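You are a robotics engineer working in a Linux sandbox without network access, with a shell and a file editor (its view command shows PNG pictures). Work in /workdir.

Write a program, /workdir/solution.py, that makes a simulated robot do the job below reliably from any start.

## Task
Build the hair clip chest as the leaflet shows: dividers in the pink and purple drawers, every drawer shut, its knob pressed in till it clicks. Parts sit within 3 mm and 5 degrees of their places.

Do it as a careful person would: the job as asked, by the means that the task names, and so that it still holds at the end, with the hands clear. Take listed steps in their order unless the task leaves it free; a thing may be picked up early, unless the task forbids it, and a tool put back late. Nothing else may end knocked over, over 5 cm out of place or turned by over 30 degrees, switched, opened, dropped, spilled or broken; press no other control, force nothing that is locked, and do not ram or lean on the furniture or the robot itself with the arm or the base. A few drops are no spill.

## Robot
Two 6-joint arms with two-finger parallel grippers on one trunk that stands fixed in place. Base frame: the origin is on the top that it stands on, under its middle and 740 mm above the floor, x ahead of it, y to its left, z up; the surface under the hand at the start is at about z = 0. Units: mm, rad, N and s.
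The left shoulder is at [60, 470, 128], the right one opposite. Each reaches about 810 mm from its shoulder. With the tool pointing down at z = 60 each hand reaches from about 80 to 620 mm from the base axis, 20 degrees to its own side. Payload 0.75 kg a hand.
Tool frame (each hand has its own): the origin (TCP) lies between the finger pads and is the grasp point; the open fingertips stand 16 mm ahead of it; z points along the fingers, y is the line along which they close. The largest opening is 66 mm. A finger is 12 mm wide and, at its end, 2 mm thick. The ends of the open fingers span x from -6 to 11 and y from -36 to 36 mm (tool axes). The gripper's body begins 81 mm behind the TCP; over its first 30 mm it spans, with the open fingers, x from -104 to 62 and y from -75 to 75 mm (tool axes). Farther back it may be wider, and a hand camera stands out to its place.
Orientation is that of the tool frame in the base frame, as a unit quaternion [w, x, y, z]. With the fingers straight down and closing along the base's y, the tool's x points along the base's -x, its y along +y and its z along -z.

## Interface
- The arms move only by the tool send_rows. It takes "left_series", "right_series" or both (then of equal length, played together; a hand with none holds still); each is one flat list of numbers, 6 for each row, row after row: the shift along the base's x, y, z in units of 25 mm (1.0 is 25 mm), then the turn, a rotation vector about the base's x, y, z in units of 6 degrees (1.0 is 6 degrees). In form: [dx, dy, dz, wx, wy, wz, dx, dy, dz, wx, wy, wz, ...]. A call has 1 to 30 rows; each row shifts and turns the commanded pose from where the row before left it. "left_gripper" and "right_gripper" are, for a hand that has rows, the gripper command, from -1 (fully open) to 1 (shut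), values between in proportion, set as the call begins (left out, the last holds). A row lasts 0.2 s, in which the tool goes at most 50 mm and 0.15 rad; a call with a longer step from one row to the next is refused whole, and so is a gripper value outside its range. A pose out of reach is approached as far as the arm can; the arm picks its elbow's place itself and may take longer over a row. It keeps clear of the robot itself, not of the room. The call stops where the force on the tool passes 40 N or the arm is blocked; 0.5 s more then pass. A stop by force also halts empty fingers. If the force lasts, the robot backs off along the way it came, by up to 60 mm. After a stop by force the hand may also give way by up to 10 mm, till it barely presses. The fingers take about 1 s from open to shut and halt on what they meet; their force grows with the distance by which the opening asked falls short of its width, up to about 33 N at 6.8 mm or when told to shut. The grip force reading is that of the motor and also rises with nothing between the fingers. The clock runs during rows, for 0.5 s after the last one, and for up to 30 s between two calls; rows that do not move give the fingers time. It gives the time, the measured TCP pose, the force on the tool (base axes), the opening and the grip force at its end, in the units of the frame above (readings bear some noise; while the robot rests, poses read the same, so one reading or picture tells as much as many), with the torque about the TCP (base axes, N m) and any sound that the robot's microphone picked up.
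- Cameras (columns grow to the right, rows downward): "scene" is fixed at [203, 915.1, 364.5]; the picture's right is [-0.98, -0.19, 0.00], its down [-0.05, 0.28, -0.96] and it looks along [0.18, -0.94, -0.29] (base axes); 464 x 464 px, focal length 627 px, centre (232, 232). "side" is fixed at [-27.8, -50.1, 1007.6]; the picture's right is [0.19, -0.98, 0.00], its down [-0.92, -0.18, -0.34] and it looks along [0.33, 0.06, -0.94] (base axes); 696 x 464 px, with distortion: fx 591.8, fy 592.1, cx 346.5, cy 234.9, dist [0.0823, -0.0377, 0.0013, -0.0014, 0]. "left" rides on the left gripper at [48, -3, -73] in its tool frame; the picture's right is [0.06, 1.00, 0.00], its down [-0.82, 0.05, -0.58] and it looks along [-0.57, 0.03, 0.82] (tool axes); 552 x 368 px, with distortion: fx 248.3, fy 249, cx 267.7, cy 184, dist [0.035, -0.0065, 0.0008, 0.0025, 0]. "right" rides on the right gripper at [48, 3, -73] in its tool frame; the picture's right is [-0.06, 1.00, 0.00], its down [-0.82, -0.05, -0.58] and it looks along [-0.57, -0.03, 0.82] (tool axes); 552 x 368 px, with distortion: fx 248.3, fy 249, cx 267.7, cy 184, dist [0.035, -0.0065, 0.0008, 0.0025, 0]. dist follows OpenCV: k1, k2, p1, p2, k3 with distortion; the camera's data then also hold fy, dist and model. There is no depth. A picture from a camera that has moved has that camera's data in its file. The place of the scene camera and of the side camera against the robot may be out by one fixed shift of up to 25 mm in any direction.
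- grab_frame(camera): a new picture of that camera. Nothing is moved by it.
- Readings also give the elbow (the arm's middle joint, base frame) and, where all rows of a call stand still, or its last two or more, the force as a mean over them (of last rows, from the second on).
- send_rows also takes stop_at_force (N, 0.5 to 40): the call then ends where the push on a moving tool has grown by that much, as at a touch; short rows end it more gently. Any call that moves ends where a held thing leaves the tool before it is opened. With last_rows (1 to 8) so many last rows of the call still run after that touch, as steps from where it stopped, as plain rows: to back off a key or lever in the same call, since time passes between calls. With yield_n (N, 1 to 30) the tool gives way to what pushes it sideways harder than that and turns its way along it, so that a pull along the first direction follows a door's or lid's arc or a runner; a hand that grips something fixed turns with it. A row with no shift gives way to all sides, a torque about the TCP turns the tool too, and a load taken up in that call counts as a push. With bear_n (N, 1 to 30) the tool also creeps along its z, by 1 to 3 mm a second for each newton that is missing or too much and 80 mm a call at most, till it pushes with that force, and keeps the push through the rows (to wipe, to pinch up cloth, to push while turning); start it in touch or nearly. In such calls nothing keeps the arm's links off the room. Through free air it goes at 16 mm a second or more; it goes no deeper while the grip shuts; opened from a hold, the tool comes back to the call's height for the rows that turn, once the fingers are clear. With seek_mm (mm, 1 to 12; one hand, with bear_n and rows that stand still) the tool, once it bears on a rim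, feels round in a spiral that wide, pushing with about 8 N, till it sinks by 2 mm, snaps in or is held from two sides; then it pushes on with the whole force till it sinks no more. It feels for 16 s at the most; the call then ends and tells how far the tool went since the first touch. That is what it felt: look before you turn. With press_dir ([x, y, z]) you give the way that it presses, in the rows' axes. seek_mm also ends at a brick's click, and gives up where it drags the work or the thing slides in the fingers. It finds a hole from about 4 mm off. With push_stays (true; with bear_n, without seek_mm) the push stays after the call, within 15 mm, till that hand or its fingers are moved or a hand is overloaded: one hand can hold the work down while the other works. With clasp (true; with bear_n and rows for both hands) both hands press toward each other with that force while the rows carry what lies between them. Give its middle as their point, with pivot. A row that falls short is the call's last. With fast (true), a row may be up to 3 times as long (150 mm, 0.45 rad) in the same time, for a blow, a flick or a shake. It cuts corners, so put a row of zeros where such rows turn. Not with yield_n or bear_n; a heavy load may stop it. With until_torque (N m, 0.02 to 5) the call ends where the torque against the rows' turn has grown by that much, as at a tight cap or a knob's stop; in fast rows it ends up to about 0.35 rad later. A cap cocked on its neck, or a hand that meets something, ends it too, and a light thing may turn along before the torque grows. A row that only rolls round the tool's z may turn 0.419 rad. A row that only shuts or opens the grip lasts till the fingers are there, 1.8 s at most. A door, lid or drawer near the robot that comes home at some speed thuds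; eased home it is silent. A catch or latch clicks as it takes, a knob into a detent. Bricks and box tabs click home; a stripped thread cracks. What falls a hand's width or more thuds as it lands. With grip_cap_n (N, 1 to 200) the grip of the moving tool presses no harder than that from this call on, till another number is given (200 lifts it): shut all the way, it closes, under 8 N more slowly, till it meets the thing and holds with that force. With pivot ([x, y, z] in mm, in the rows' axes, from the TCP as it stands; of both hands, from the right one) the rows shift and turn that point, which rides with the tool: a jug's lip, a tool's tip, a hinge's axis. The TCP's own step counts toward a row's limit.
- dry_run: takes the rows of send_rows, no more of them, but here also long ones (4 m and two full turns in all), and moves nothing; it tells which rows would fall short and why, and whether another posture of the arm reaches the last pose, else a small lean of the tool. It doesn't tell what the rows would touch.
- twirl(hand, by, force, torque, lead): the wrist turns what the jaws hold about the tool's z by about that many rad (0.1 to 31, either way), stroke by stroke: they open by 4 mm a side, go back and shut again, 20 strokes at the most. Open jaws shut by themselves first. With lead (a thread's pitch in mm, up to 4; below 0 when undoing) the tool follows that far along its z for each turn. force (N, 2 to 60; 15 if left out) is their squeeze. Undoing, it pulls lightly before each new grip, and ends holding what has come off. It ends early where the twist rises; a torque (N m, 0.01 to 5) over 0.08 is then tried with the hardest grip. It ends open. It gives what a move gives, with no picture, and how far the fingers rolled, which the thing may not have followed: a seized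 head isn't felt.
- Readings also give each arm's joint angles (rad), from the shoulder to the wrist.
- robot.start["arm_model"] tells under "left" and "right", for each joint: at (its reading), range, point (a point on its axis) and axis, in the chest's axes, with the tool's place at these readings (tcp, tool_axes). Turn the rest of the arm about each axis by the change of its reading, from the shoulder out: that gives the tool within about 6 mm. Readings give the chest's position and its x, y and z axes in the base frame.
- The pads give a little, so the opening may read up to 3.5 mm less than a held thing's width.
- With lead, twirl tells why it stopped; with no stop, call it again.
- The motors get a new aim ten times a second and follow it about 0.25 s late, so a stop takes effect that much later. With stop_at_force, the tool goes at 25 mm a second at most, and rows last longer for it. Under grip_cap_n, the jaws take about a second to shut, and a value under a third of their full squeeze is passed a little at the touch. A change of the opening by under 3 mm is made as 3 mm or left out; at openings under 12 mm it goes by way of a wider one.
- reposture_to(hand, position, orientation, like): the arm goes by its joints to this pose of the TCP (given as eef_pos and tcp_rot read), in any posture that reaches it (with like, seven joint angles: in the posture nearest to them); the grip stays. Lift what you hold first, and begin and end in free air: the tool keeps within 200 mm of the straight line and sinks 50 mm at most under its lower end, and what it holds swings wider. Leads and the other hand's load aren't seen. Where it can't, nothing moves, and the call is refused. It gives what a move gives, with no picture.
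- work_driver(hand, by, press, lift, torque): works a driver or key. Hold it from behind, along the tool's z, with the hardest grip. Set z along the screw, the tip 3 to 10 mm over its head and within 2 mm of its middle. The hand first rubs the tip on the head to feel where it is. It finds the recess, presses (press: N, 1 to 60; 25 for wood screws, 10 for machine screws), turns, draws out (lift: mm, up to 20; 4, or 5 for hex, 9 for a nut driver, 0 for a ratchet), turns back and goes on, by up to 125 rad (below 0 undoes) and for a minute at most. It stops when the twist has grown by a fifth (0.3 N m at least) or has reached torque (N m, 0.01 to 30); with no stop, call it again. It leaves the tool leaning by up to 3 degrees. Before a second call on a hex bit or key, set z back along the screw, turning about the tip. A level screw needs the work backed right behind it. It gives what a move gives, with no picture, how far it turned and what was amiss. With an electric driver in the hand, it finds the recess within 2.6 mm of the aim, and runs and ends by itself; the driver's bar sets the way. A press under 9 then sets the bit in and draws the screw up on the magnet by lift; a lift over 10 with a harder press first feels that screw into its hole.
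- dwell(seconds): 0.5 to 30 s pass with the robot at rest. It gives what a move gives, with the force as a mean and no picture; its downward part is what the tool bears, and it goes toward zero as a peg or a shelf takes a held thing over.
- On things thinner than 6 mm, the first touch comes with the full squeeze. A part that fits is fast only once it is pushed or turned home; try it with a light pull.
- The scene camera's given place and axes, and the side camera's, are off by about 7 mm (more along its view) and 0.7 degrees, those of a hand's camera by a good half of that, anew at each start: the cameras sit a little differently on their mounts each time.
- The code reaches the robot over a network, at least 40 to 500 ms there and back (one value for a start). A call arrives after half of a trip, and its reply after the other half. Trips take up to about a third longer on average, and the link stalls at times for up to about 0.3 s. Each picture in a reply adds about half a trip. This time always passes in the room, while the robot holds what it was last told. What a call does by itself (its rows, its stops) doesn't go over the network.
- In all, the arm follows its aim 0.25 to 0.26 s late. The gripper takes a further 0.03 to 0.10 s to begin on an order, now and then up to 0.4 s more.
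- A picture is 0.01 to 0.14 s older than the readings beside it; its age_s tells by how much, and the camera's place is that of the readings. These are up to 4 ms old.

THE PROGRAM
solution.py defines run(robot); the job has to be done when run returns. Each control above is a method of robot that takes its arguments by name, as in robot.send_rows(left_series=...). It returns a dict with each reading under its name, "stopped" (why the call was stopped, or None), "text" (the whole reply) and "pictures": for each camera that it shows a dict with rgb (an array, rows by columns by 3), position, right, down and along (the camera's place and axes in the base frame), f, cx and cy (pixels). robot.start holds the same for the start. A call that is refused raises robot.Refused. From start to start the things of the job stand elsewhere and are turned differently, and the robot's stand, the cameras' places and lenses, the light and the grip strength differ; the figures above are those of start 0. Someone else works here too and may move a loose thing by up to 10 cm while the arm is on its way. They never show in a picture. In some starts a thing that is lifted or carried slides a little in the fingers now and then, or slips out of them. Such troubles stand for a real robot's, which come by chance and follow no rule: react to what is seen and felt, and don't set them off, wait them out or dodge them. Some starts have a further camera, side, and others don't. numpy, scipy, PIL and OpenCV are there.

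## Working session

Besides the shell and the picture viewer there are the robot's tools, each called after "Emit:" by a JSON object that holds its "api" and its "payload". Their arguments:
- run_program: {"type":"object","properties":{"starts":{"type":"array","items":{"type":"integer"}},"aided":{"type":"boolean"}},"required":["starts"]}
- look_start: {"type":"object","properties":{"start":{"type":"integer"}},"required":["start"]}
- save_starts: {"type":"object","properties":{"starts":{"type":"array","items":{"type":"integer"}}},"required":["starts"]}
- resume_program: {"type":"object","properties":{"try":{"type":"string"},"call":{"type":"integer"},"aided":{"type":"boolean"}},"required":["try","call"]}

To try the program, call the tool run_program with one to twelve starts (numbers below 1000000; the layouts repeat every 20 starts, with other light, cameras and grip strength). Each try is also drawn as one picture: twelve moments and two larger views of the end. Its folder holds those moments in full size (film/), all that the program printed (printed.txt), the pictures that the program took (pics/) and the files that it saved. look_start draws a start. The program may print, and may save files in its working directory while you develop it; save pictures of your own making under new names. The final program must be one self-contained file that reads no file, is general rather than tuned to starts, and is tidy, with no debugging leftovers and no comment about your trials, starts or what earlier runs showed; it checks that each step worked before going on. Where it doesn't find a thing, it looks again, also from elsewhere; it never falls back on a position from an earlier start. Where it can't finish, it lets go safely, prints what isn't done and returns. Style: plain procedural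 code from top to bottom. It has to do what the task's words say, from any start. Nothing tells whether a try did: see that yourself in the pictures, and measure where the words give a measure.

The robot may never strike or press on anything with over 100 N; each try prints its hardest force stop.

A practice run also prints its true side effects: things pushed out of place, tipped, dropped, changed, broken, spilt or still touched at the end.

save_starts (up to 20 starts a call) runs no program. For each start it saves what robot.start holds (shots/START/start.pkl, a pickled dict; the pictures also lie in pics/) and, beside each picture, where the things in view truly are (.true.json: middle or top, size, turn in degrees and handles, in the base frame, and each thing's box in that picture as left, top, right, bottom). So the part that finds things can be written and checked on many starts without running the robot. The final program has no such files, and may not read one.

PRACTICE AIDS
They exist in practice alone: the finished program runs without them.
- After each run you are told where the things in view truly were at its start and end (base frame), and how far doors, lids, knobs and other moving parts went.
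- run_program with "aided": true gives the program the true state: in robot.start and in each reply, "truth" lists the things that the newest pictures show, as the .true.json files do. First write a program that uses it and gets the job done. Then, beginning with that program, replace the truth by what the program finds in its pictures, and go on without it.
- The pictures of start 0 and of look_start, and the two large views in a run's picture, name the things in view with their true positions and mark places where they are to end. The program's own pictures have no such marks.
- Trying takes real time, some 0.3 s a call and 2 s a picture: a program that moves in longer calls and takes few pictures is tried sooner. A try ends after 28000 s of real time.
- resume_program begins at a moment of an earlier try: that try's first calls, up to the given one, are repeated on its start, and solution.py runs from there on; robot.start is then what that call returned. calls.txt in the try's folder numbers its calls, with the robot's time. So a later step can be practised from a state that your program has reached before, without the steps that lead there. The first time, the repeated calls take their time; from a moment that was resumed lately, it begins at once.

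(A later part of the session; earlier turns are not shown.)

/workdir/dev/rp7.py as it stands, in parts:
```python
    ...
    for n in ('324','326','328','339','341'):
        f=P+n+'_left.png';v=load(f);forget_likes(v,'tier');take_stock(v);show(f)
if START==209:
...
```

Emit:
{"api": "run_program", "payload": {"starts": [255,257,258,259,260,261,262,263,264,265,266,269]}}

```text
start 255: the program ran to its end; ended at 1790 s after 859 calls; force stops 0; side effects: none; picture: runs/076_start255/film.png
truly, at the start (base frame, mm): clip chest base middle [375.0, 14.0, 32.0], turned -23.0 degrees; chest tier middle [307.0, 385.0, 27.0], turned -90.0 degrees; chest tier middle [439.0, 385.0, 27.0], turned -90.0 degrees; chest top middle [454.0, 228.0, 22.0], turned -90.0 degrees; purple chest drawer middle [426.0, -235.0, 21.0], turned -91.0 degrees; white drawer divider middle [366.0, 283.0, 19.0], turned 0.0 degrees; purple chest drawer middle [307.0, -147.0, 21.0], turned -91.0 degrees; white drawer divider middle [366.0, 248.0, 19.0], turned 0.0 degrees; green chest drawer middle [304.0, -319.0, 21.0], turned -91.0 degrees; green chest drawer middle [427.0, -149.0, 21.0], turned -91.0 degrees; pink chest drawer middle [306.0, -233.0, 21.0], turned -91.0 degrees; white drawer divider middle [366.0, 213.0, 19.0], turned 0.0 degrees; pink chest drawer middle [424.0, -321.0, 21.0], turned -91.0 degrees; white drawer divider middle [366.0, 178.0, 19.0], turned 0.0 degrees; drawer knob middle [275.0, 270.0, 16.0], turned 90.0 degrees; drawer knob middle [275.0, 230.0, 16.0], turned 90.0 degrees
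truly, at the end (base frame, mm): clip chest base middle [344.0, 3.0, 32.0], turned -89.0 degrees; chest tier middle [343.0, 3.0, 80.0], turned -89.0 degrees; chest tier middle [343.0, 3.0, 119.0], turned -89.0 degrees; chest top middle [343.0, 3.0, 153.0], turned -89.0 degrees; purple chest drawer middle [342.0, -28.0, 39.0], turned -89.0 degrees; purple chest drawer middle [341.0, 35.0, 39.0], turned -89.0 degrees; green chest drawer middle [342.0, -28.0, 78.0], turned -89.0 degrees; green chest drawer middle [341.0, 35.0, 78.0], turned -89.0 degrees; pink chest drawer middle [340.0, 35.0, 117.0], turned -89.0 degrees; white drawer divider middle [345.0, -28.0, 40.0], turned -89.0 degrees; pink chest drawer middle [341.0, -29.0, 117.0], turned -89.0 degrees; white drawer divider middle [344.0, 36.0, 40.0], turned 90.0 degrees; drawer knob middle [288.0, 34.0, 117.0], turned 91.0 degrees; drawer knob middle [289.0, 34.0, 78.0], turned -89.0 degrees; drawer knob middle [290.0, -29.0, 39.0], turned -89.0 degrees; drawer knob middle [290.0, -29.0, 78.0], turned -89.0 degrees
Trouble: no knob part can be taken

start 257: the program ran to its end; ended at 1529 s after 691 calls; force stops 0; side effects: none; picture: runs/076_start257/film.png
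truly, at the start (base frame, mm): clip chest base middle [402.0, -74.0, 32.0], turned -100.0 degrees; chest tier middle [307.0, 285.0, 27.0], turned -90.0 degrees; chest tier middle [439.0, 285.0, 27.0], turned -90.0 degrees; chest top middle [454.0, 128.0, 22.0], turned -90.0 degrees; purple chest drawer middle [430.0, -373.0, 21.0], turned -89.0 degrees; white drawer divider middle [366.0, 183.0, 19.0], turned 0.0 degrees; purple chest drawer middle [308.0, -290.0, 21.0], turned -89.0 degrees; white drawer divider middle [366.0, 148.0, 19.0], turned 0.0 degrees; green chest drawer middle [312.0, -461.0, 21.0], turned -89.0 degrees; green chest drawer middle [428.0, -287.0, 21.0], turned -89.0 degrees; pink chest drawer middle [310.0, -376.0, 21.0], turned -89.0 degrees; white drawer divider middle [366.0, 113.0, 19.0], turned 0.0 degrees; pink chest drawer middle [432.0, -459.0, 21.0], turned -89.0 degrees; white drawer divider middle [366.0, 78.0, 19.0], turned 0.0 degrees; drawer knob middle [275.0, 170.0, 16.0], turned 90.0 degrees; drawer knob middle [275.0, 130.0, 16.0], turned 90.0 degrees
truly, at the end (base frame, mm): clip chest base middle [331.0, -56.0, 32.0], turned -107.0 degrees; chest tier middle [331.0, -56.0, 80.0], turned -107.0 degrees; chest tier middle [331.0, -56.0, 119.0], turned -107.0 degrees; chest top middle [331.0, -55.0, 153.0], turned -106.0 degrees; purple chest drawer middle [319.0, -85.0, 39.0], turned -107.0 degrees; white drawer divider middle [323.0, -86.0, 118.0], turned 73.0 degrees; purple chest drawer middle [338.0, -25.0, 39.0], turned -107.0 degrees; white drawer divider middle [341.0, -25.0, 118.0], turned -106.0 degrees; green chest drawer middle [320.0, -85.0, 78.0], turned -106.0 degrees; green chest drawer middle [338.0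, -24.0, 78.0], turned -106.0 degrees; pink chest drawer middle [338.0, -24.0, 117.0], turned -106.0 degrees; white drawer divider middle [322.0, -86.0, 40.0], turned 73.0 degrees; pink chest drawer middle [320.0, -85.0, 117.0], turned -107.0 degrees; white drawer divider middle [341.0, -25.0, 40.0], turned -107.0 degrees; drawer knob middle [288.0, -10.0, 117.0], turned -106.0 degrees; drawer knob middle [270.0, -70.0, 78.0], turned -106.0 degrees
Trouble: base is not where it was

start 258: the program ran to its end; ended at 1387 s after 706 calls; force stops 0; side effects: none; picture: runs/076_start258/film.png
truly, at the start (base frame, mm): clip chest base middle [360.0, 8.0, 32.0], turned -154.0 degrees; chest tier middle [307.0, 385.0, 27.0], turned -90.0 degrees; chest tier middle [439.0, 385.0, 27.0], turned -90.0 degrees; chest top middle [454.0, 228.0, 22.0], turned -90.0 degrees; purple chest drawer middle [431.0, -245.0, 21.0], turned -86.0 degrees; white drawer divider middle [366.0, 283.0, 19.0], turned 0.0 degrees; purple chest drawer middle [304.0, -169.0, 21.0], turned -86.0 degrees; white drawer divider middle [366.0, 248.0, 19.0], turned 0.0 degrees; green chest drawer middle [318.0, -340.0, 21.0], turned -86.0 degrees; green chest drawer middle [424.0, -159.0, 21.0], turned -86.0 degrees; pink chest drawer middle [311.0, -254.0, 21.0], turned -86.0 degrees; white drawer divider middle [366.0, 213.0, 19.0], turned 0.0 degrees; pink chest drawer middle [437.0, -331.0, 21.0], turned -86.0 degrees; white drawer divider middle [366.0, 178.0, 19.0], turned 0.0 degrees; drawer knob middle [275.0, 270.0, 16.0], turned 90.0 degrees; drawer knob middle [275.0, 230.0, 16.0], turned 90.0 degrees
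truly, at the end (base frame, mm): clip chest base middle [347.0, -1.0, 32.0], turned -91.0 degrees; chest tier middle [348.0, -1.0, 80.0], turned -91.0 degrees; chest tier middle [348.0, -1.0, 119.0], turned -91.0 degrees; chest top middle [348.0, -1.0, 153.0], turned -90.0 degrees; purple chest drawer middle [344.0, -32.0, 39.0], turned -91.0 degrees; white drawer divider middle [348.0, -32.0, 118.0], turned 90.0 degrees; purple chest drawer middle [345.0, 30.0, 39.0], turned -91.0 degrees; white drawer divider middle [348.0, 31.0, 118.0], turned -90.0 degrees; green chest drawer middle [345.0, -32.0, 78.0], turned -91.0 degrees; green chest drawer middle [345.0, 31.0, 78.0], turned -91.0 degrees; pink chest drawer middle [346.0, 31.0, 117.0], turned -90.0 degrees; white drawer divider middle [347.0, -32.0, 40.0], turned -91.0 degrees; pink chest drawer middle [345.0, -33.0, 117.0], turned -90.0 degrees; white drawer divider middle [349.0, 31.0, 40.0], turned 89.0 degrees; drawer knob middle [293.0, -32.0, 117.0], turned -90.0 degrees; drawer knob middle [293.0, -32.0, 78.0], turned 89.0 degrees

start 259: the program ran to its end; ended at 1317 s after 675 calls; force stops 0; side effects: none; picture: runs/076_start259/film.png
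truly, at the start (base frame, mm): clip chest base middle [398.0, 28.0, 32.0], turned -96.0 degrees; chest tier middle [307.0, 385.0, 27.0], turned -90.0 degrees; chest tier middle [439.0, 385.0, 27.0], turned -90.0 degrees; chest top middle [454.0, 228.0, 22.0], turned -90.0 degrees; purple chest drawer middle [434.0, -237.0, 21.0], turned -88.0 degrees; white drawer divider middle [366.0, 283.0, 19.0], turned 0.0 degrees; purple chest drawer middle [312.0, -155.0, 21.0], turned -88.0 degrees; white drawer divider middle [366.0, 248.0, 19.0], turned 0.0 degrees; green chest drawer middle [317.0, -326.0, 21.0], turned -88.0 degrees; green chest drawer middle [432.0, -151.0, 21.0], turned -88.0 degrees; pink chest drawer middle [314.0, -241.0, 21.0], turned -88.0 degrees; white drawer divider middle [366.0, 213.0, 19.0], turned 0.0 degrees; pink chest drawer middle [437.0, -323.0, 21.0], turned -88.0 degrees; white drawer divider middle [366.0, 178.0, 19.0], turned 0.0 degrees; drawer knob middle [275.0, 270.0, 16.0], turned 90.0 degrees; drawer knob middle [275.0, 230.0, 16.0], turned 90.0 degrees
truly, at the end (base frame, mm): clip chest base middle [354.0, 2.0, 32.0], turned -90.0 degrees; chest tier middle [354.0, 2.0, 80.0], turned -90.0 degrees; chest tier middle [355.0, 2.0, 119.0], turned -90.0 degrees; chest top middle [355.0, 2.0, 153.0], turned -89.0 degrees; purple chest drawer middle [352.0, -30.0, 39.0], turned -90.0 degrees; white drawer divider middle [356.0, -30.0, 118.0], turned -89.0 degrees; purple chest drawer middle [352.0, 34.0, 39.0], turned -89.0 degrees; white drawer divider middle [355.0, 34.0, 118.0], turned 91.0 degrees; green chest drawer middle [352.0, -29.0, 78.0], turned -90.0 degrees; green chest drawer middle [352.0, 33.0, 78.0],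 turned -90.0 degrees; pink chest drawer middle [352.0, 33.0, 117.0], turned -89.0 degrees; white drawer divider middle [355.0, -30.0, 40.0], turned -90.0 degrees; pink chest drawer middle [353.0, -30.0, 117.0], turned -90.0 degrees; white drawer divider middle [355.0, 35.0, 40.0], turned 90.0 degrees; drawer knob middle [301.0, -30.0, 117.0], turned 90.0 degrees; drawer knob middle [300.0, 33.0, 78.0], turned -90.0 degrees
Trouble: green 2 is not where it was

start 260: the program ran to its end; ended at 1486 s after 670 calls; force stops 0; side effects: none; picture: runs/076_start260/film.png
truly, at the start (base frame, mm): clip chest base middle [416.0, 26.0, 32.0], turned 11.0 degrees; chest tier middle [307.0, 385.0, 27.0], turned -90.0 degrees; chest tier middle [439.0, 385.0, 27.0], turned -90.0 degrees; chest top middle [454.0, 228.0, 22.0], turned -90.0 degrees; purple chest drawer middle [428.0, -230.0, 21.0], turned -90.0 degrees; white drawer divider middle [366.0, 283.0, 19.0], turned 0.0 degrees; purple chest drawer middle [308.0, -144.0, 21.0], turned -90.0 degrees; white drawer divider middle [366.0, 248.0, 19.0], turned 0.0 degrees; green chest drawer middle [308.0, -316.0, 21.0], turned -90.0 degrees; green chest drawer middle [428.0, -144.0, 21.0], turned -90.0 degrees; pink chest drawer middle [308.0, -230.0, 21.0], turned -90.0 degrees; white drawer divider middle [366.0, 213.0, 19.0], turned 0.0 degrees; pink chest drawer middle [428.0, -316.0, 21.0], turned -90.0 degrees; white drawer divider middle [366.0, 178.0, 19.0], turned 0.0 degrees; drawer knob middle [275.0, 270.0, 16.0], turned 90.0 degrees; drawer knob middle [275.0, 230.0, 16.0], turned 90.0 degrees
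truly, at the end (base frame, mm): clip chest base middle [351.0, -3.0, 32.0], turned -91.0 degrees; chest tier middle [351.0, -3.0, 80.0], turned -91.0 degrees; chest tier middle [352.0, -3.0, 119.0], turned -91.0 degrees; chest top middle [351.0, -2.0, 153.0], turned -91.0 degrees; purple chest drawer middle [348.0, -35.0, 39.0], turned -91.0 degrees; purple chest drawer middle [349.0, 28.0, 39.0], turned -90.0 degrees; white drawer divider middle [352.0, 29.0, 118.0], turned 90.0 degrees; green chest drawer middle [349.0, -34.0, 78.0], turned -91.0 degrees; green chest drawer middle [349.0, 29.0, 78.0], turned -91.0 degrees; pink chest drawer middle [350.0, 29.0, 117.0], turned -90.0 degrees; white drawer divider middle [351.0, -35.0, 40.0], turned 89.0 degrees; pink chest drawer middle [349.0, -34.0, 117.0], turned -91.0 degrees; white drawer divider middle [352.0, 28.0, 40.0], turned -90.0 degrees; drawer knob middle [297.0, -34.0, 117.0], turned -91.0 degrees; drawer knob middle [297.0, -34.0, 78.0], turned 89.0 degrees; drawer knob middle [296.0, -34.0, 39.0], turned 89.0 degrees

start 261: the program ran to its end; ended at 2114 s after 1036 calls; force stops 0; side effects: none; picture: runs/076_start261/film.png
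truly, at the start (base frame, mm): clip chest base middle [383.0, 27.0, 32.0], turned -76.0 degrees; chest tier middle [307.0, 385.0, 27.0], turned -90.0 degrees; chest tier middle [439.0, 385.0, 27.0], turned -90.0 degrees; chest top middle [454.0, 228.0, 22.0], turned -90.0 degrees; purple chest drawer middle [431.0, -226.0, 21.0], turned -89.0 degrees; white drawer divider middle [366.0, 283.0, 19.0], turned 0.0 degrees; purple chest drawer middle [309.0, -142.0, 21.0], turned -89.0 degrees; white drawer divider middle [366.0, 248.0, 19.0], turned 0.0 degrees; green chest drawer middle [312.0, -314.0, 21.0], turned -89.0 degrees; green chest drawer middle [429.0, -140.0, 21.0], turned -89.0 degrees; pink chest drawer middle [311.0, -228.0, 21.0], turned -89.0 degrees; white drawer divider middle [366.0, 213.0, 19.0], turned 0.0 degrees; pink chest drawer middle [432.0, -312.0, 21.0], turned -89.0 degrees; white drawer divider middle [366.0, 178.0, 19.0], turned 0.0 degrees; drawer knob middle [275.0, 270.0, 16.0], turned 90.0 degrees; drawer knob middle [275.0, 230.0, 16.0], turned 90.0 degrees
truly, at the end (base frame, mm): clip chest base middle [345.0, 1.0, 32.0], turned -89.0 degrees; chest tier middle [346.0, 1.0, 80.0], turned -89.0 degrees; chest tier middle [346.0, 1.0, 119.0], turned -89.0 degrees; chest top middle [346.0, 2.0, 153.0], turned -89.0 degrees; purple chest drawer middle [343.0, -30.0, 39.0], turned -89.0 degrees; white drawer divider middle [346.0, -30.0, 118.0], turned 90.0 degrees; purple chest drawer middle [343.0, 33.0, 39.0], turned -89.0 degrees; white drawer divider middle [346.0, 34.0, 118.0], turned 90.0 degrees; green chest drawer middle [344.0, -30.0, 78.0], turned -89.0 degrees; green chest drawer middle [343.0, 33.0, 78.0],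 turned -89.0 degrees; pink chest drawer middle [344.0, 34.0, 117.0], turned -89.0 degrees; white drawer divider middle [346.0, -30.0, 40.0], turned 91.0 degrees; pink chest drawer middle [344.0, -30.0, 117.0], turned -90.0 degrees; white drawer divider middle [345.0, 33.0, 40.0], turned -89.0 degrees; drawer knob middle [225.0, -12.0, 10.0], turned 124.0 degrees; drawer knob middle [291.0, 32.0, 78.0], turned -89.0 degrees
Trouble: knob 3 does not find its hole
Trouble: knob 3 does not find its hole
Trouble: knob 5 has fallen out
Trouble: knob 5 is not where it was
Trouble: knob 5 is not where it was
Trouble: knob 5 is not where it was
Trouble: knob 5 is not where it was
Not done: knobs

start 262: the program ran to its end; ended at 1248 s after 656 calls; force stops 0; side effects: none; picture: runs/076_start262/film.png
truly, at the start (base frame, mm): clip chest base middle [370.0, 22.0, 32.0], turned -113.0 degrees; chest tier middle [307.0, 385.0, 27.0], turned -90.0 degrees; chest tier middle [439.0, 385.0, 27.0], turned -90.0 degrees; chest top middle [454.0, 228.0, 22.0], turned -90.0 degrees; purple chest drawer middle [439.0, -238.0, 21.0], turned -90.0 degrees; white drawer divider middle [366.0, 283.0, 19.0], turned 0.0 degrees; purple chest drawer middle [319.0, -152.0, 21.0], turned -90.0 degrees; white drawer divider middle [366.0, 248.0, 19.0], turned 0.0 degrees; green chest drawer middle [319.0, -324.0, 21.0], turned -90.0 degrees; green chest drawer middle [439.0, -152.0, 21.0], turned -90.0 degrees; pink chest drawer middle [319.0, -238.0, 21.0], turned -90.0 degrees; white drawer divider middle [366.0, 213.0, 19.0], turned 0.0 degrees; pink chest drawer middle [439.0, -324.0, 21.0], turned -90.0 degrees; white drawer divider middle [366.0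, 178.0, 19.0], turned 0.0 degrees; drawer knob middle [275.0, 270.0, 16.0], turned 90.0 degrees; drawer knob middle [275.0, 230.0, 16.0], turned 90.0 degrees
truly, at the end (base frame, mm): clip chest base middle [351.0, -1.0, 32.0], turned -92.0 degrees; chest tier middle [351.0, -1.0, 80.0], turned -92.0 degrees; chest tier middle [352.0, -2.0, 119.0], turned -92.0 degrees; chest top middle [352.0, -2.0, 153.0], turned -92.0 degrees; purple chest drawer middle [348.0, -33.0, 39.0], turned -92.0 degrees; white drawer divider middle [351.0, -33.0, 118.0], turned 89.0 degrees; purple chest drawer middle [350.0, 31.0, 39.0], turned -92.0 degrees; white drawer divider middle [354.0, 29.0, 118.0], turned -92.0 degrees; green chest drawer middle [348.0, -33.0, 78.0], turned -92.0 degrees; green chest drawer middle [350.0, 30.0, 78.0], turned -93.0 degrees; pink chest drawer middle [351.0, 30.0, 117.0], turned -92.0 degrees; white drawer divider middle [351.0, -33.0, 40.0], turned -92.0 degrees; pink chest drawer middle [348.0, -33.0, 117.0], turned -92.0 degrees; white drawer divider middle [354.0, 31.0, 40.0], turned -92.0 degrees; drawer knob middle [296.0, -31.0, 117.0], turned 88.0 degrees; drawer knob middle [296.0, -32.0, 78.0], turned 88.0 degrees

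start 263: the program ran to its end; ended at 1267 s after 684 calls; force stops 0; side effects: none; picture: runs/076_start263/film.png
truly, at the start (base frame, mm): clip chest base middle [403.0, 18.0, 32.0], turned -83.0 degrees; chest tier middle [307.0, 385.0, 27.0], turned -90.0 degrees; chest tier middle [439.0, 385.0, 27.0], turned -90.0 degrees; chest top middle [454.0, 228.0, 22.0], turned -90.0 degrees; purple chest drawer middle [426.0, -240.0, 21.0], turned -95.0 degrees; white drawer divider middle [366.0, 283.0, 19.0], turned 0.0 degrees; purple chest drawer middle [314.0, -144.0, 21.0], turned -95.0 degrees; white drawer divider middle [366.0, 248.0, 19.0], turned 0.0 degrees; green chest drawer middle [299.0, -316.0, 21.0], turned -95.0 degrees; green chest drawer middle [434.0, -155.0, 21.0], turned -95.0 degrees; pink chest drawer middle [307.0, -230.0, 21.0], turned -95.0 degrees; white drawer divider middle [366.0, 213.0, 19.0], turned 0.0 degrees; pink chest drawer middle [419.0, -326.0, 21.0], turned -95.0 degrees; white drawer divider middle [366.0, 178.0, 19.0], turned 0.0 degrees; drawer knob middle [275.0, 270.0, 16.0], turned 90.0 degrees; drawer knob middle [275.0, 230.0, 16.0], turned 90.0 degrees
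truly, at the end (base frame, mm): clip chest base middle [345.0, -3.0, 32.0], turned -90.0 degrees; chest tier middle [346.0, -3.0, 80.0], turned -90.0 degrees; chest tier middle [346.0, -3.0, 119.0], turned -90.0 degrees; chest top middle [346.0, -3.0, 153.0], turned -90.0 degrees; purple chest drawer middle [343.0, -35.0, 39.0], turned -90.0 degrees; white drawer divider middle [346.0, -34.0, 118.0], turned -90.0 degrees; purple chest drawer middle [343.0, 28.0, 39.0], turned -91.0 degrees; white drawer divider middle [347.0, 29.0, 118.0], turned -90.0 degrees; green chest drawer middle [343.0, -35.0, 78.0], turned -90.0 degrees; green chest drawer middle [343.0, 28.0, 78.0], turned -91.0 degrees; pink chest drawer middle [344.0, 29.0, 117.0], turned -90.0 degrees; white drawer divider middle [346.0, 28.0, 40.0], turned 89.0 degrees; pink chest drawer middle [343.0, -34.0, 117.0], turned -90.0 degrees; white drawer divider middle [346.0, -34.0, 40.0], turned -90.0 degrees; drawer knob middle [291.0, -35.0, 117.0], turned 90.0 degrees; drawer knob middle [291.0, 29.0, 78.0], turned 89.0 degrees

start 264: the program ran to its end; ended at 1323 s after 669 calls; force stops 0; side effects: none; picture: runs/076_start264/film.png
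truly, at the start (base frame, mm): clip chest base middle [401.0, 36.0, 32.0], turned -166.0 degrees; chest tier middle [307.0, 385.0, 27.0], turned -90.0 degrees; chest tier middle [439.0, 385.0, 27.0], turned -90.0 degrees; chest top middle [454.0, 228.0, 22.0], turned -90.0 degrees; purple chest drawer middle [435.0, -258.0, 21.0], turned -88.0 degrees; white drawer divider middle [366.0, 283.0, 19.0], turned 0.0 degrees; purple chest drawer middle [313.0, -176.0, 21.0], turned -88.0 degrees; white drawer divider middle [366.0, 248.0, 19.0], turned 0.0 degrees; green chest drawer middle [318.0, -348.0, 21.0], turned -88.0 degrees; green chest drawer middle [432.0, -172.0, 21.0], turned -88.0 degrees; pink chest drawer middle [315.0, -262.0, 21.0], turned -88.0 degrees; white drawer divider middle [366.0, 213.0, 19.0], turned 0.0 degrees; pink chest drawer middle [438.0, -344.0, 21.0], turned -88.0 degrees; white drawer divider middle [366.0, 178.0, 19.0], turned 0.0 degrees; drawer knob middle [275.0, 270.0, 16.0], turned 90.0 degrees; drawer knob middle [275.0, 230.0, 16.0], turned 90.0 degrees
truly, at the end (base frame, mm): clip chest base middle [346.0, -1.0, 32.0], turned -90.0 degrees; chest tier middle [346.0, -1.0, 80.0], turned -90.0 degrees; chest tier middle [346.0, 0.0, 119.0], turned -90.0 degrees; chest top middle [346.0, 0.0, 153.0], turned -90.0 degrees; purple chest drawer middle [344.0, -32.0, 39.0], turned -90.0 degrees; white drawer divider middle [347.0, -32.0, 118.0], turned 90.0 degrees; purple chest drawer middle [343.0, 30.0, 39.0], turned -90.0 degrees; white drawer divider middle [347.0, 31.0, 118.0], turned -90.0 degrees; green chest drawer middle [344.0, -32.0, 78.0], turned -90.0 degrees; green chest drawer middle [344.0, 31.0, 78.0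], turned -90.0 degrees; pink chest drawer middle [344.0, 31.0, 117.0], turned -90.0 degrees; white drawer divider middle [347.0, -32.0, 40.0], turned -90.0 degrees; pink chest drawer middle [344.0, -32.0, 117.0], turned -90.0 degrees; white drawer divider middle [346.0, 30.0, 40.0], turned -90.0 degrees; drawer knob middle [292.0, -32.0, 117.0], turned -90.0 degrees; drawer knob middle [292.0, -32.0, 78.0], turned 90.0 degrees
Trouble: pink 2 is not where it was

start 265: the program ran to its end; ended at 1465 s after 722 calls; force stops 0; side effects: none; picture: runs/076_start265/film.png
truly, at the start (base frame, mm): clip chest base middle [362.0, 29.0, 32.0], turned -142.0 degrees; chest tier middle [307.0, 385.0, 27.0], turned -90.0 degrees; chest tier middle [439.0, 385.0, 27.0], turned -90.0 degrees; chest top middle [454.0, 228.0, 22.0], turned -90.0 degrees; purple chest drawer middle [434.0, -249.0, 21.0], turned -87.0 degrees; white drawer divider middle [366.0, 283.0, 19.0], turned 0.0 degrees; purple chest drawer middle [309.0, -170.0, 21.0], turned -87.0 degrees; white drawer divider middle [366.0, 248.0, 19.0], turned 0.0 degrees; green chest drawer middle [319.0, -342.0, 21.0], turned -87.0 degrees; green chest drawer middle [429.0, -163.0, 21.0], turned -87.0 degrees; pink chest drawer middle [314.0, -256.0, 21.0], turned -87.0 degrees; white drawer divider middle [366.0, 213.0, 19.0], turned 0.0 degrees; pink chest drawer middle [438.0, -335.0, 21.0], turned -87.0 degrees; white drawer divider middle [366.0, 178.0, 19.0], turned 0.0 degrees; drawer knob middle [275.0, 270.0, 16.0], turned 90.0 degrees; drawer knob middle [275.0, 230.0, 16.0], turned 90.0 degrees
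truly, at the end (base frame, mm): clip chest base middle [354.0, -3.0, 32.0], turned -90.0 degrees; chest tier middle [354.0, -3.0, 80.0], turned -90.0 degrees; chest tier middle [353.0, -3.0, 119.0], turned -90.0 degrees; chest top middle [353.0, -3.0, 153.0], turned -90.0 degrees; purple chest drawer middle [351.0, -34.0, 39.0], turned -90.0 degrees; white drawer divider middle [354.0, 29.0, 40.0], turned -90.0 degrees; purple chest drawer middle [352.0, 29.0, 39.0], turned -90.0 degrees; white drawer divider middle [354.0, -35.0, 118.0], turned 89.0 degrees; green chest drawer middle [351.0, -34.0, 78.0], turned -90.0 degrees; green chest drawer middle [351.0, 29.0, 78.0], turned -91.0 degrees; pink chest drawer middle [351.0, 29.0, 117.0], turned -90.0 degrees; pink chest drawer middle [351.0, -34.0, 117.0], turned -91.0 degrees; drawer knob middle [299.0, -34.0, 117.0], turned -91.0 degrees; drawer knob middle [299.0, -34.0, 78.0], turned 90.0 degrees; drawer knob middle [300.0, -34.0, 39.0], turned -90.0 degrees; drawer knob middle [299.0, 29.0, 117.0], turned 90.0 degrees

start 266: the program ran to its end; ended at 1635 s after 709 calls; force stops 0; side effects: none; picture: runs/076_start266/film.png
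truly, at the start (base frame, mm): clip chest base middle [395.0, 9.0, 32.0], turned -95.0 degrees; chest tier middle [307.0, 385.0, 27.0], turned -90.0 degrees; chest tier middle [439.0, 385.0, 27.0], turned -90.0 degrees; chest top middle [454.0, 228.0, 22.0], turned -90.0 degrees; purple chest drawer middle [430.0, -241.0, 21.0], turned -92.0 degrees; white drawer divider middle [366.0, 283.0, 19.0], turned 0.0 degrees; purple chest drawer middle [313.0, -152.0, 21.0], turned -92.0 degrees; white drawer divider middle [366.0, 248.0, 19.0], turned 0.0 degrees; green chest drawer middle [308.0, -324.0, 21.0], turned -92.0 degrees; green chest drawer middle [433.0, -155.0, 21.0], turned -92.0 degrees; pink chest drawer middle [311.0, -238.0, 21.0], turned -92.0 degrees; white drawer divider middle [366.0, 213.0, 19.0], turned 0.0 degrees; pink chest drawer middle [428.0, -327.0, 21.0], turned -92.0 degrees; white drawer divider middle [366.0, 178.0, 19.0], turned 0.0 degrees; drawer knob middle [275.0, 270.0, 16.0], turned 90.0 degrees; drawer knob middle [275.0, 230.0, 16.0], turned 90.0 degrees
truly, at the end (base frame, mm): clip chest base middle [347.0, 1.0, 32.0], turned -89.0 degrees; chest tier middle [348.0, 1.0, 80.0], turned -89.0 degrees; chest tier middle [348.0, 1.0, 119.0], turned -89.0 degrees; chest top middle [347.0, 1.0, 153.0], turned -89.0 degrees; purple chest drawer middle [346.0, -30.0, 39.0], turned -89.0 degrees; white drawer divider middle [349.0, -30.0, 118.0], turned 91.0 degrees; purple chest drawer middle [344.0, 33.0, 39.0], turned -90.0 degrees; white drawer divider middle [348.0, 33.0, 118.0], turned -89.0 degrees; green chest drawer middle [346.0, -30.0, 78.0], turned -89.0 degrees; green chest drawer middle [345.0, 33.0, 78.0],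 turned -89.0 degrees; pink chest drawer middle [345.0, 33.0, 117.0], turned -89.0 degrees; white drawer divider middle [349.0, -29.0, 40.0], turned 90.0 degrees; pink chest drawer middle [346.0, -30.0, 117.0], turned -89.0 degrees; white drawer divider middle [348.0, 33.0, 40.0], turned -90.0 degrees; drawer knob middle [294.0, -31.0, 117.0], turned -89.0 degrees; drawer knob middle [294.0, -31.0, 78.0], turned 91.0 degrees

start 269: the program ran to its end; ended at 1635 s after 885 calls; force stops 0; side effects: none; picture: runs/076_start269/film.png
truly, at the start (base frame, mm): clip chest base middle [368.0, 22.0, 32.0], turned 36.0 degrees; chest tier middle [305.0, 405.0, 27.0], turned -1.0 degrees; chest tier middle [439.0, 385.0, 27.0], turned -90.0 degrees; chest top middle [454.0, 228.0, 22.0], turned -90.0 degrees; purple chest drawer middle [422.0, -247.0, 21.0], turned -85.0 degrees; white drawer divider middle [366.0, 283.0, 19.0], turned 0.0 degrees; purple chest drawer middle [295.0, -171.0, 21.0], turned -85.0 degrees; white drawer divider middle [366.0, 248.0, 19.0], turned 0.0 degrees; green chest drawer middle [309.0, -343.0, 21.0], turned -85.0 degrees; green chest drawer middle [414.0, -161.0, 21.0], turned -85.0 degrees; pink chest drawer middle [302.0, -257.0, 21.0], turned -85.0 degrees; white drawer divider middle [366.0, 213.0, 19.0], turned 0.0 degrees; pink chest drawer middle [429.0, -332.0, 21.0], turned -85.0 degrees; white drawer divider middle [366.0, 178.0, 19.0], turned 0.0 degrees; drawer knob middle [321.0, 314.0, 12.0], turned 32.0 degrees; drawer knob middle [289.0, 320.0, 12.0], turned 68.0 degrees
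truly, at the end (base frame, mm): clip chest base middle [338.0, -3.0, 32.0], turned -90.0 degrees; chest tier middle [339.0, -2.0, 80.0], turned -90.0 degrees; chest tier middle [339.0, -2.0, 119.0], turned -90.0 degrees; chest top middle [339.0, -2.0, 153.0], turned -90.0 degrees; purple chest drawer middle [336.0, -34.0, 39.0], turned -90.0 degrees; white drawer divider middle [340.0, -33.0, 118.0], turned -90.0 degrees; purple chest drawer middle [336.0, 29.0, 39.0], turned -90.0 degrees; white drawer divider middle [340.0, 28.0, 118.0], turned 90.0 degrees; green chest drawer middle [337.0, -34.0, 78.0], turned -90.0 degrees; green chest drawer middle [336.0, 30.0, 78.0], turned -90.0 degrees; pink chest drawer middle [337.0, 29.0, 117.0], turned -90.0 degrees; white drawer divider middle [339.0, -34.0, 40.0], turned -89.0 degrees; pink chest drawer middle [337.0, -33.0, 117.0], turned -90.0 degrees; white drawer divider middle [339.0, 30.0, 40.0], turned -90.0 degrees; drawer knob middle [284.0, 29.0, 39.0], turned 90.0 degrees; drawer knob middle [285.0, -34.0, 117.0], turned 90.0 degrees
Trouble: the grip on knob 6 failed
Trouble: knob 6 is not where it was
Trouble: knob 6 is not where it was
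Trouble: knob 6 has fallen out
Trouble: knob 6 is out of reach
Not done: knobs
```

```bash
cd /workdir; for n in 261 269 255; do echo $n; ls runs/076_start$n/pics | grep png | tail -62 | sed 's/_left.png/l/;s/_right.png/r/' | tr '\n' ' '; echo; done; cat dev/pics.py; cat dev/mk.sh; ls dev
```

```text
261
546l 548l 551l 557r 559l 560r 562r 571r 581r 584r 588r 595l 597l 601l 608l 610l 628l 634l 637l 640l 647l 649l 661l 666l 669l 670l 673l 682l 684l 715l 738l 763l 765l 786l 808l 846r 856l 858l 860l 861l 864l 873r 882l 884l 897l 902l 904l 907l 915l 917l 929l 934l 936l 939l 947l 949l 961l 966l 970l 973l 983l 985l 
269
637l 652l 654l 656l 657l 660l 674r 682l 684l 697l 702l 705l 708l 717l 719l 730l 736l 739l 742l 750l 752l 763l 768l 771l 772l 775l 782l 784l 800l 809r 812r 814r 818l 820l 823l 826l 828l 840r 847l 851l 854l 856l 863l 866l 868l 874l 876l 879l 882l 884l 890l 892l 898l 900l 902l 905l 914l 916l 928l 931l 941l 943l 
255
582l 585l 588l 598l 600l 617l 623l 625l 626l 629l 635l 636l 639l 658l 660l 664r 665r 668r 681l 683l 687r 688r 690r 693r 707l 709l 714r 715r 718r 734r 743l 745l 750r 751r 754r 767l 769l 771l 772l 775l 783r 791l 793l 806l 811l 813l 816l 828l 830l 842l 847l 849l 852l 860l 863l 876l 881l 884l 887l 896l 898l 917l 
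import sys,cv2,numpy as np,glob
d=glob.glob('/workdir/runs/%s*'%sys.argv[1])[0]
ims=[]
for n in sys.argv[2:]:
    f=glob.glob('%s/pics/%03d_*.png'%(d,int(n)))[0]
    a=cv2.imread(f).astype(float);a=np.clip(255*(a/np.percentile(a,99.5))**.8,0,255).astype(np.uint8)
    cv2.putText(a,f.split('/')[-1],(5,15),0,.5,(0,255,255),1);ims.append(a)
ims+=[ims[0]*0]*(len(ims)%2)
cv2.imwrite('/workdir/v/a.jpg',np.vstack([np.hstack(ims[i:i+2]) for i in range(0,len(ims),2)]))
#!/bin/bash
cd /workdir; cat src/[a-y]_*.py dev/dbg.py dev/$1.py | sed 's/quality=matched.sum() \/ edge\["size"\].sum())/quality=matched.sum() \/ edge["size"].sum(), kind=kind, pixels=pixels, matched=matched \/ edge["size"])/' > solution.py; python3 -m py_compile solution.py
__pycache__
an2.py
an3.py
an4.py
an5.py
an_move.py
ask1.py
ask2.py
ask3.py
bench.py
bench2.py
bench3.py
brief.py
bt1.py
bt1_0.pkl
bt1_1.pkl
bt2.py
bt3.py
bund.py
cal1.pkl
cal1.py
cal2.py
col1.py
dbg.py
dry.py
dry.sh
ed.py
final.py
fing1.py
fing2.pkl
fing2.py
fing3.py
fit1.pkl
fit1.py
fit2.pkl
fit2.py
fit2d.pkl
fit2t.pkl
fr1.py
fr2.py
fr3.py
fr4.py
fr5.py
fr6.py
g1.py
g2.py
g3.py
k1.py
k10.py
k11.py
k12.py
k13.py
k14.py
k15.py
k16.py
k17.py
k18.py
k2.py
k20.py
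k21.py
k22.py
k23.py
k24.py
k3.py
k4.py
k5.py
k6.py
k7.py
k8.py
k9.py
knobmap.py
lib.py
mk.sh
mshow.py
p1.py
p2.py
p3.py
p4.py
p5.py
p6.py
pics.py
plot.py
rect1.py
rib.py
rib2.pkl
rib2.py
rib3.py
rp1.py
rp2.py
rp3.py
rp4.py
rp5.py
rp6.py
rp7.py
rp8.py
s1.py
s2.py
s3.py
s4.py
s5.py
show.py
stat.py
t.py
t_move.py
t_move2.py
tp1.py
tv1.py
v0.py
x1.py
x10.py
x11.py
x12.py
x2.py
x3.py
x4.py
x5.py
x6.py
x7.py
x8.py
x9.py
zoom.py
```

```bash
cd /workdir && cat > dev/crop.py <<'E'
import sys,cv2,numpy as np,glob
d=glob.glob('/workdir/runs/%s*'%sys.argv[1])[0]
ims=[]
for n in sys.argv[2:]:
    f=glob.glob('%s/pics/%03d_*.png'%(d,int(n)))[0]
    a=cv2.imread(f).astype(float)[30:210,150:390];a=np.clip(255*(a/np.percentile(a,99.7))**.8,0,255).astype(np.uint8)
    a=cv2.resize(a,None,fx=1.5,fy=1.5,interpolation=cv2.INTER_CUBIC)
    cv2.putText(a,f.split('/')[-1][:-4],(5,15),0,.5,(0,255,255),1);ims.append(a)
ims+=[ims[0]*0]*(-len(ims)%4)
cv2.imwrite('/workdir/v/a.jpg',np.vstack([np.hstack(ims[i:i+4]) for i in range(0,len(ims),4)]))
E
python3 dev/crop.py 076_start269 876 879 882 884 890 892 898 900 902 905 914 916 928 931 941 943; ls runs/076_start269/pics | tail -3; tail -3 runs/076_start269/calls.txt; ls runs/076_start261/pics | tail -3; ls runs/076_start261/pics | sort -n | tail -60 | grep png | tr '\n' ' '
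```

```text
941_left.png
943_left.json
943_left.png
883 1629.5 s send_rows
884 1630.3 s reposture_to
885 1634.7 s send_rows
983_left.png
985_left.json
985_left.png
947_left.png 949_left.png 961_left.png 966_left.png 970_left.png 973_left.png 983_left.png 985_left.png 1007_left.png 1010_left.png 1020_left.png 1022_left.png 1024_left.png 1026_left.png 1034_right.png 1043_left.png 1045_left.png 1047_left.png 1049_left.png 1057_right.png 1067_left.png 1069_left.png 1071_left.png 1073_left.png 1081_right.png 1090_left.png 1092_left.png 1094_left.png 1096_left.png 1098_left.png 
```

View /workdir/v/a.jpg

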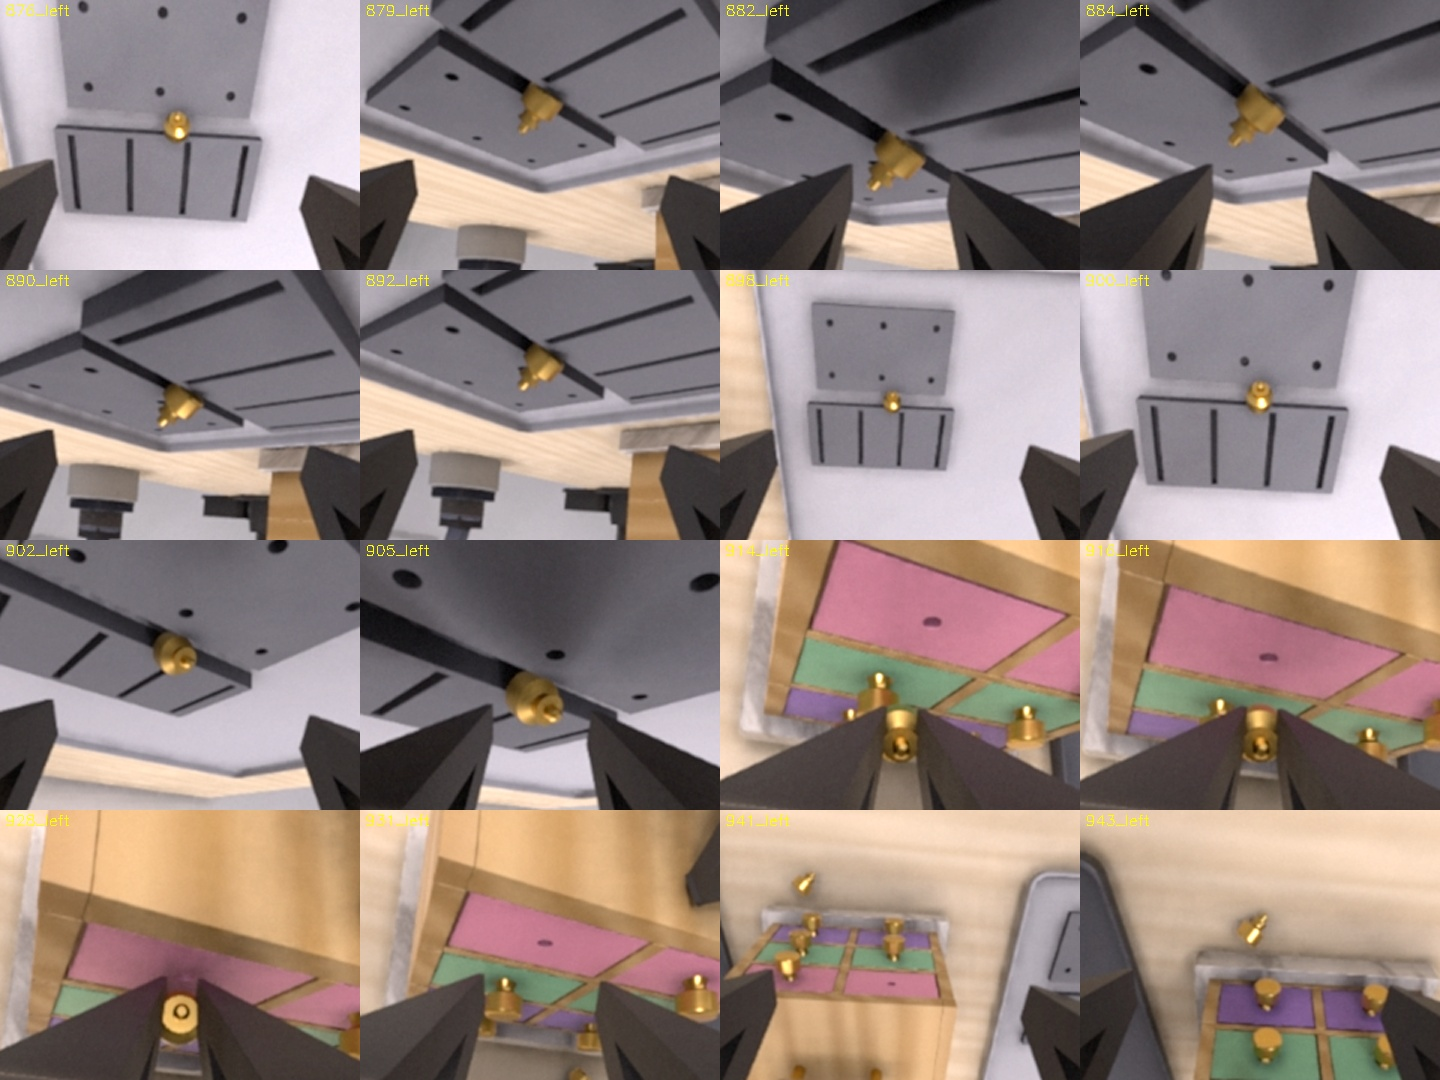

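```bash
cd /workdir && python3 dev/crop.py 076_start269 800 809 812 814 818 820 823 826 828 847 851 854 856 863 866 868; cp v/a.jpg v/b.jpg; python3 dev/crop.py 076_start261 947 949 961 966 970 973 983 985 1007 1010 1020 1022 1024 1026 1043 1047; sed -n '768,800p' runs/076_start269/calls.txt | awk '{printf "%s %s %s; ",$1,$2,$4}'
```

```text
768 1411.6 grab_frame; 769 1415.0 send_rows; 770 1416.3 send_rows; 771 1417.7 send_rows; 772 1419.1 send_rows; 773 1421.2 send_rows; 774 1422.0 reposture_to; 775 1423.6 send_rows; 776 1424.3 reposture_to; 777 1431.0 send_rows; 778 1432.8 send_rows; 779 1436.7 send_rows; 780 1436.8 grab_frame; 781 1439.3 send_rows; 782 1441.7 send_rows; 783 1443.9 send_rows; 784 1446.0 send_rows; 785 1448.7 send_rows; 786 1450.5 send_rows; 787 1450.5 grab_frame; 788 1458.2 send_rows; 789 1459.8 send_rows; 790 1459.9 grab_frame; 791 1461.8 send_rows; 792 1464.0 send_rows; 793 1464.1 grab_frame; 794 1465.8 send_rows; 795 1465.9 grab_frame; 796 1468.5 send_rows; 797 1469.8 send_rows; 798 1471.2 send_rows; 799 1473.4 send_rows; 800 1475.9 send_rows; 
```

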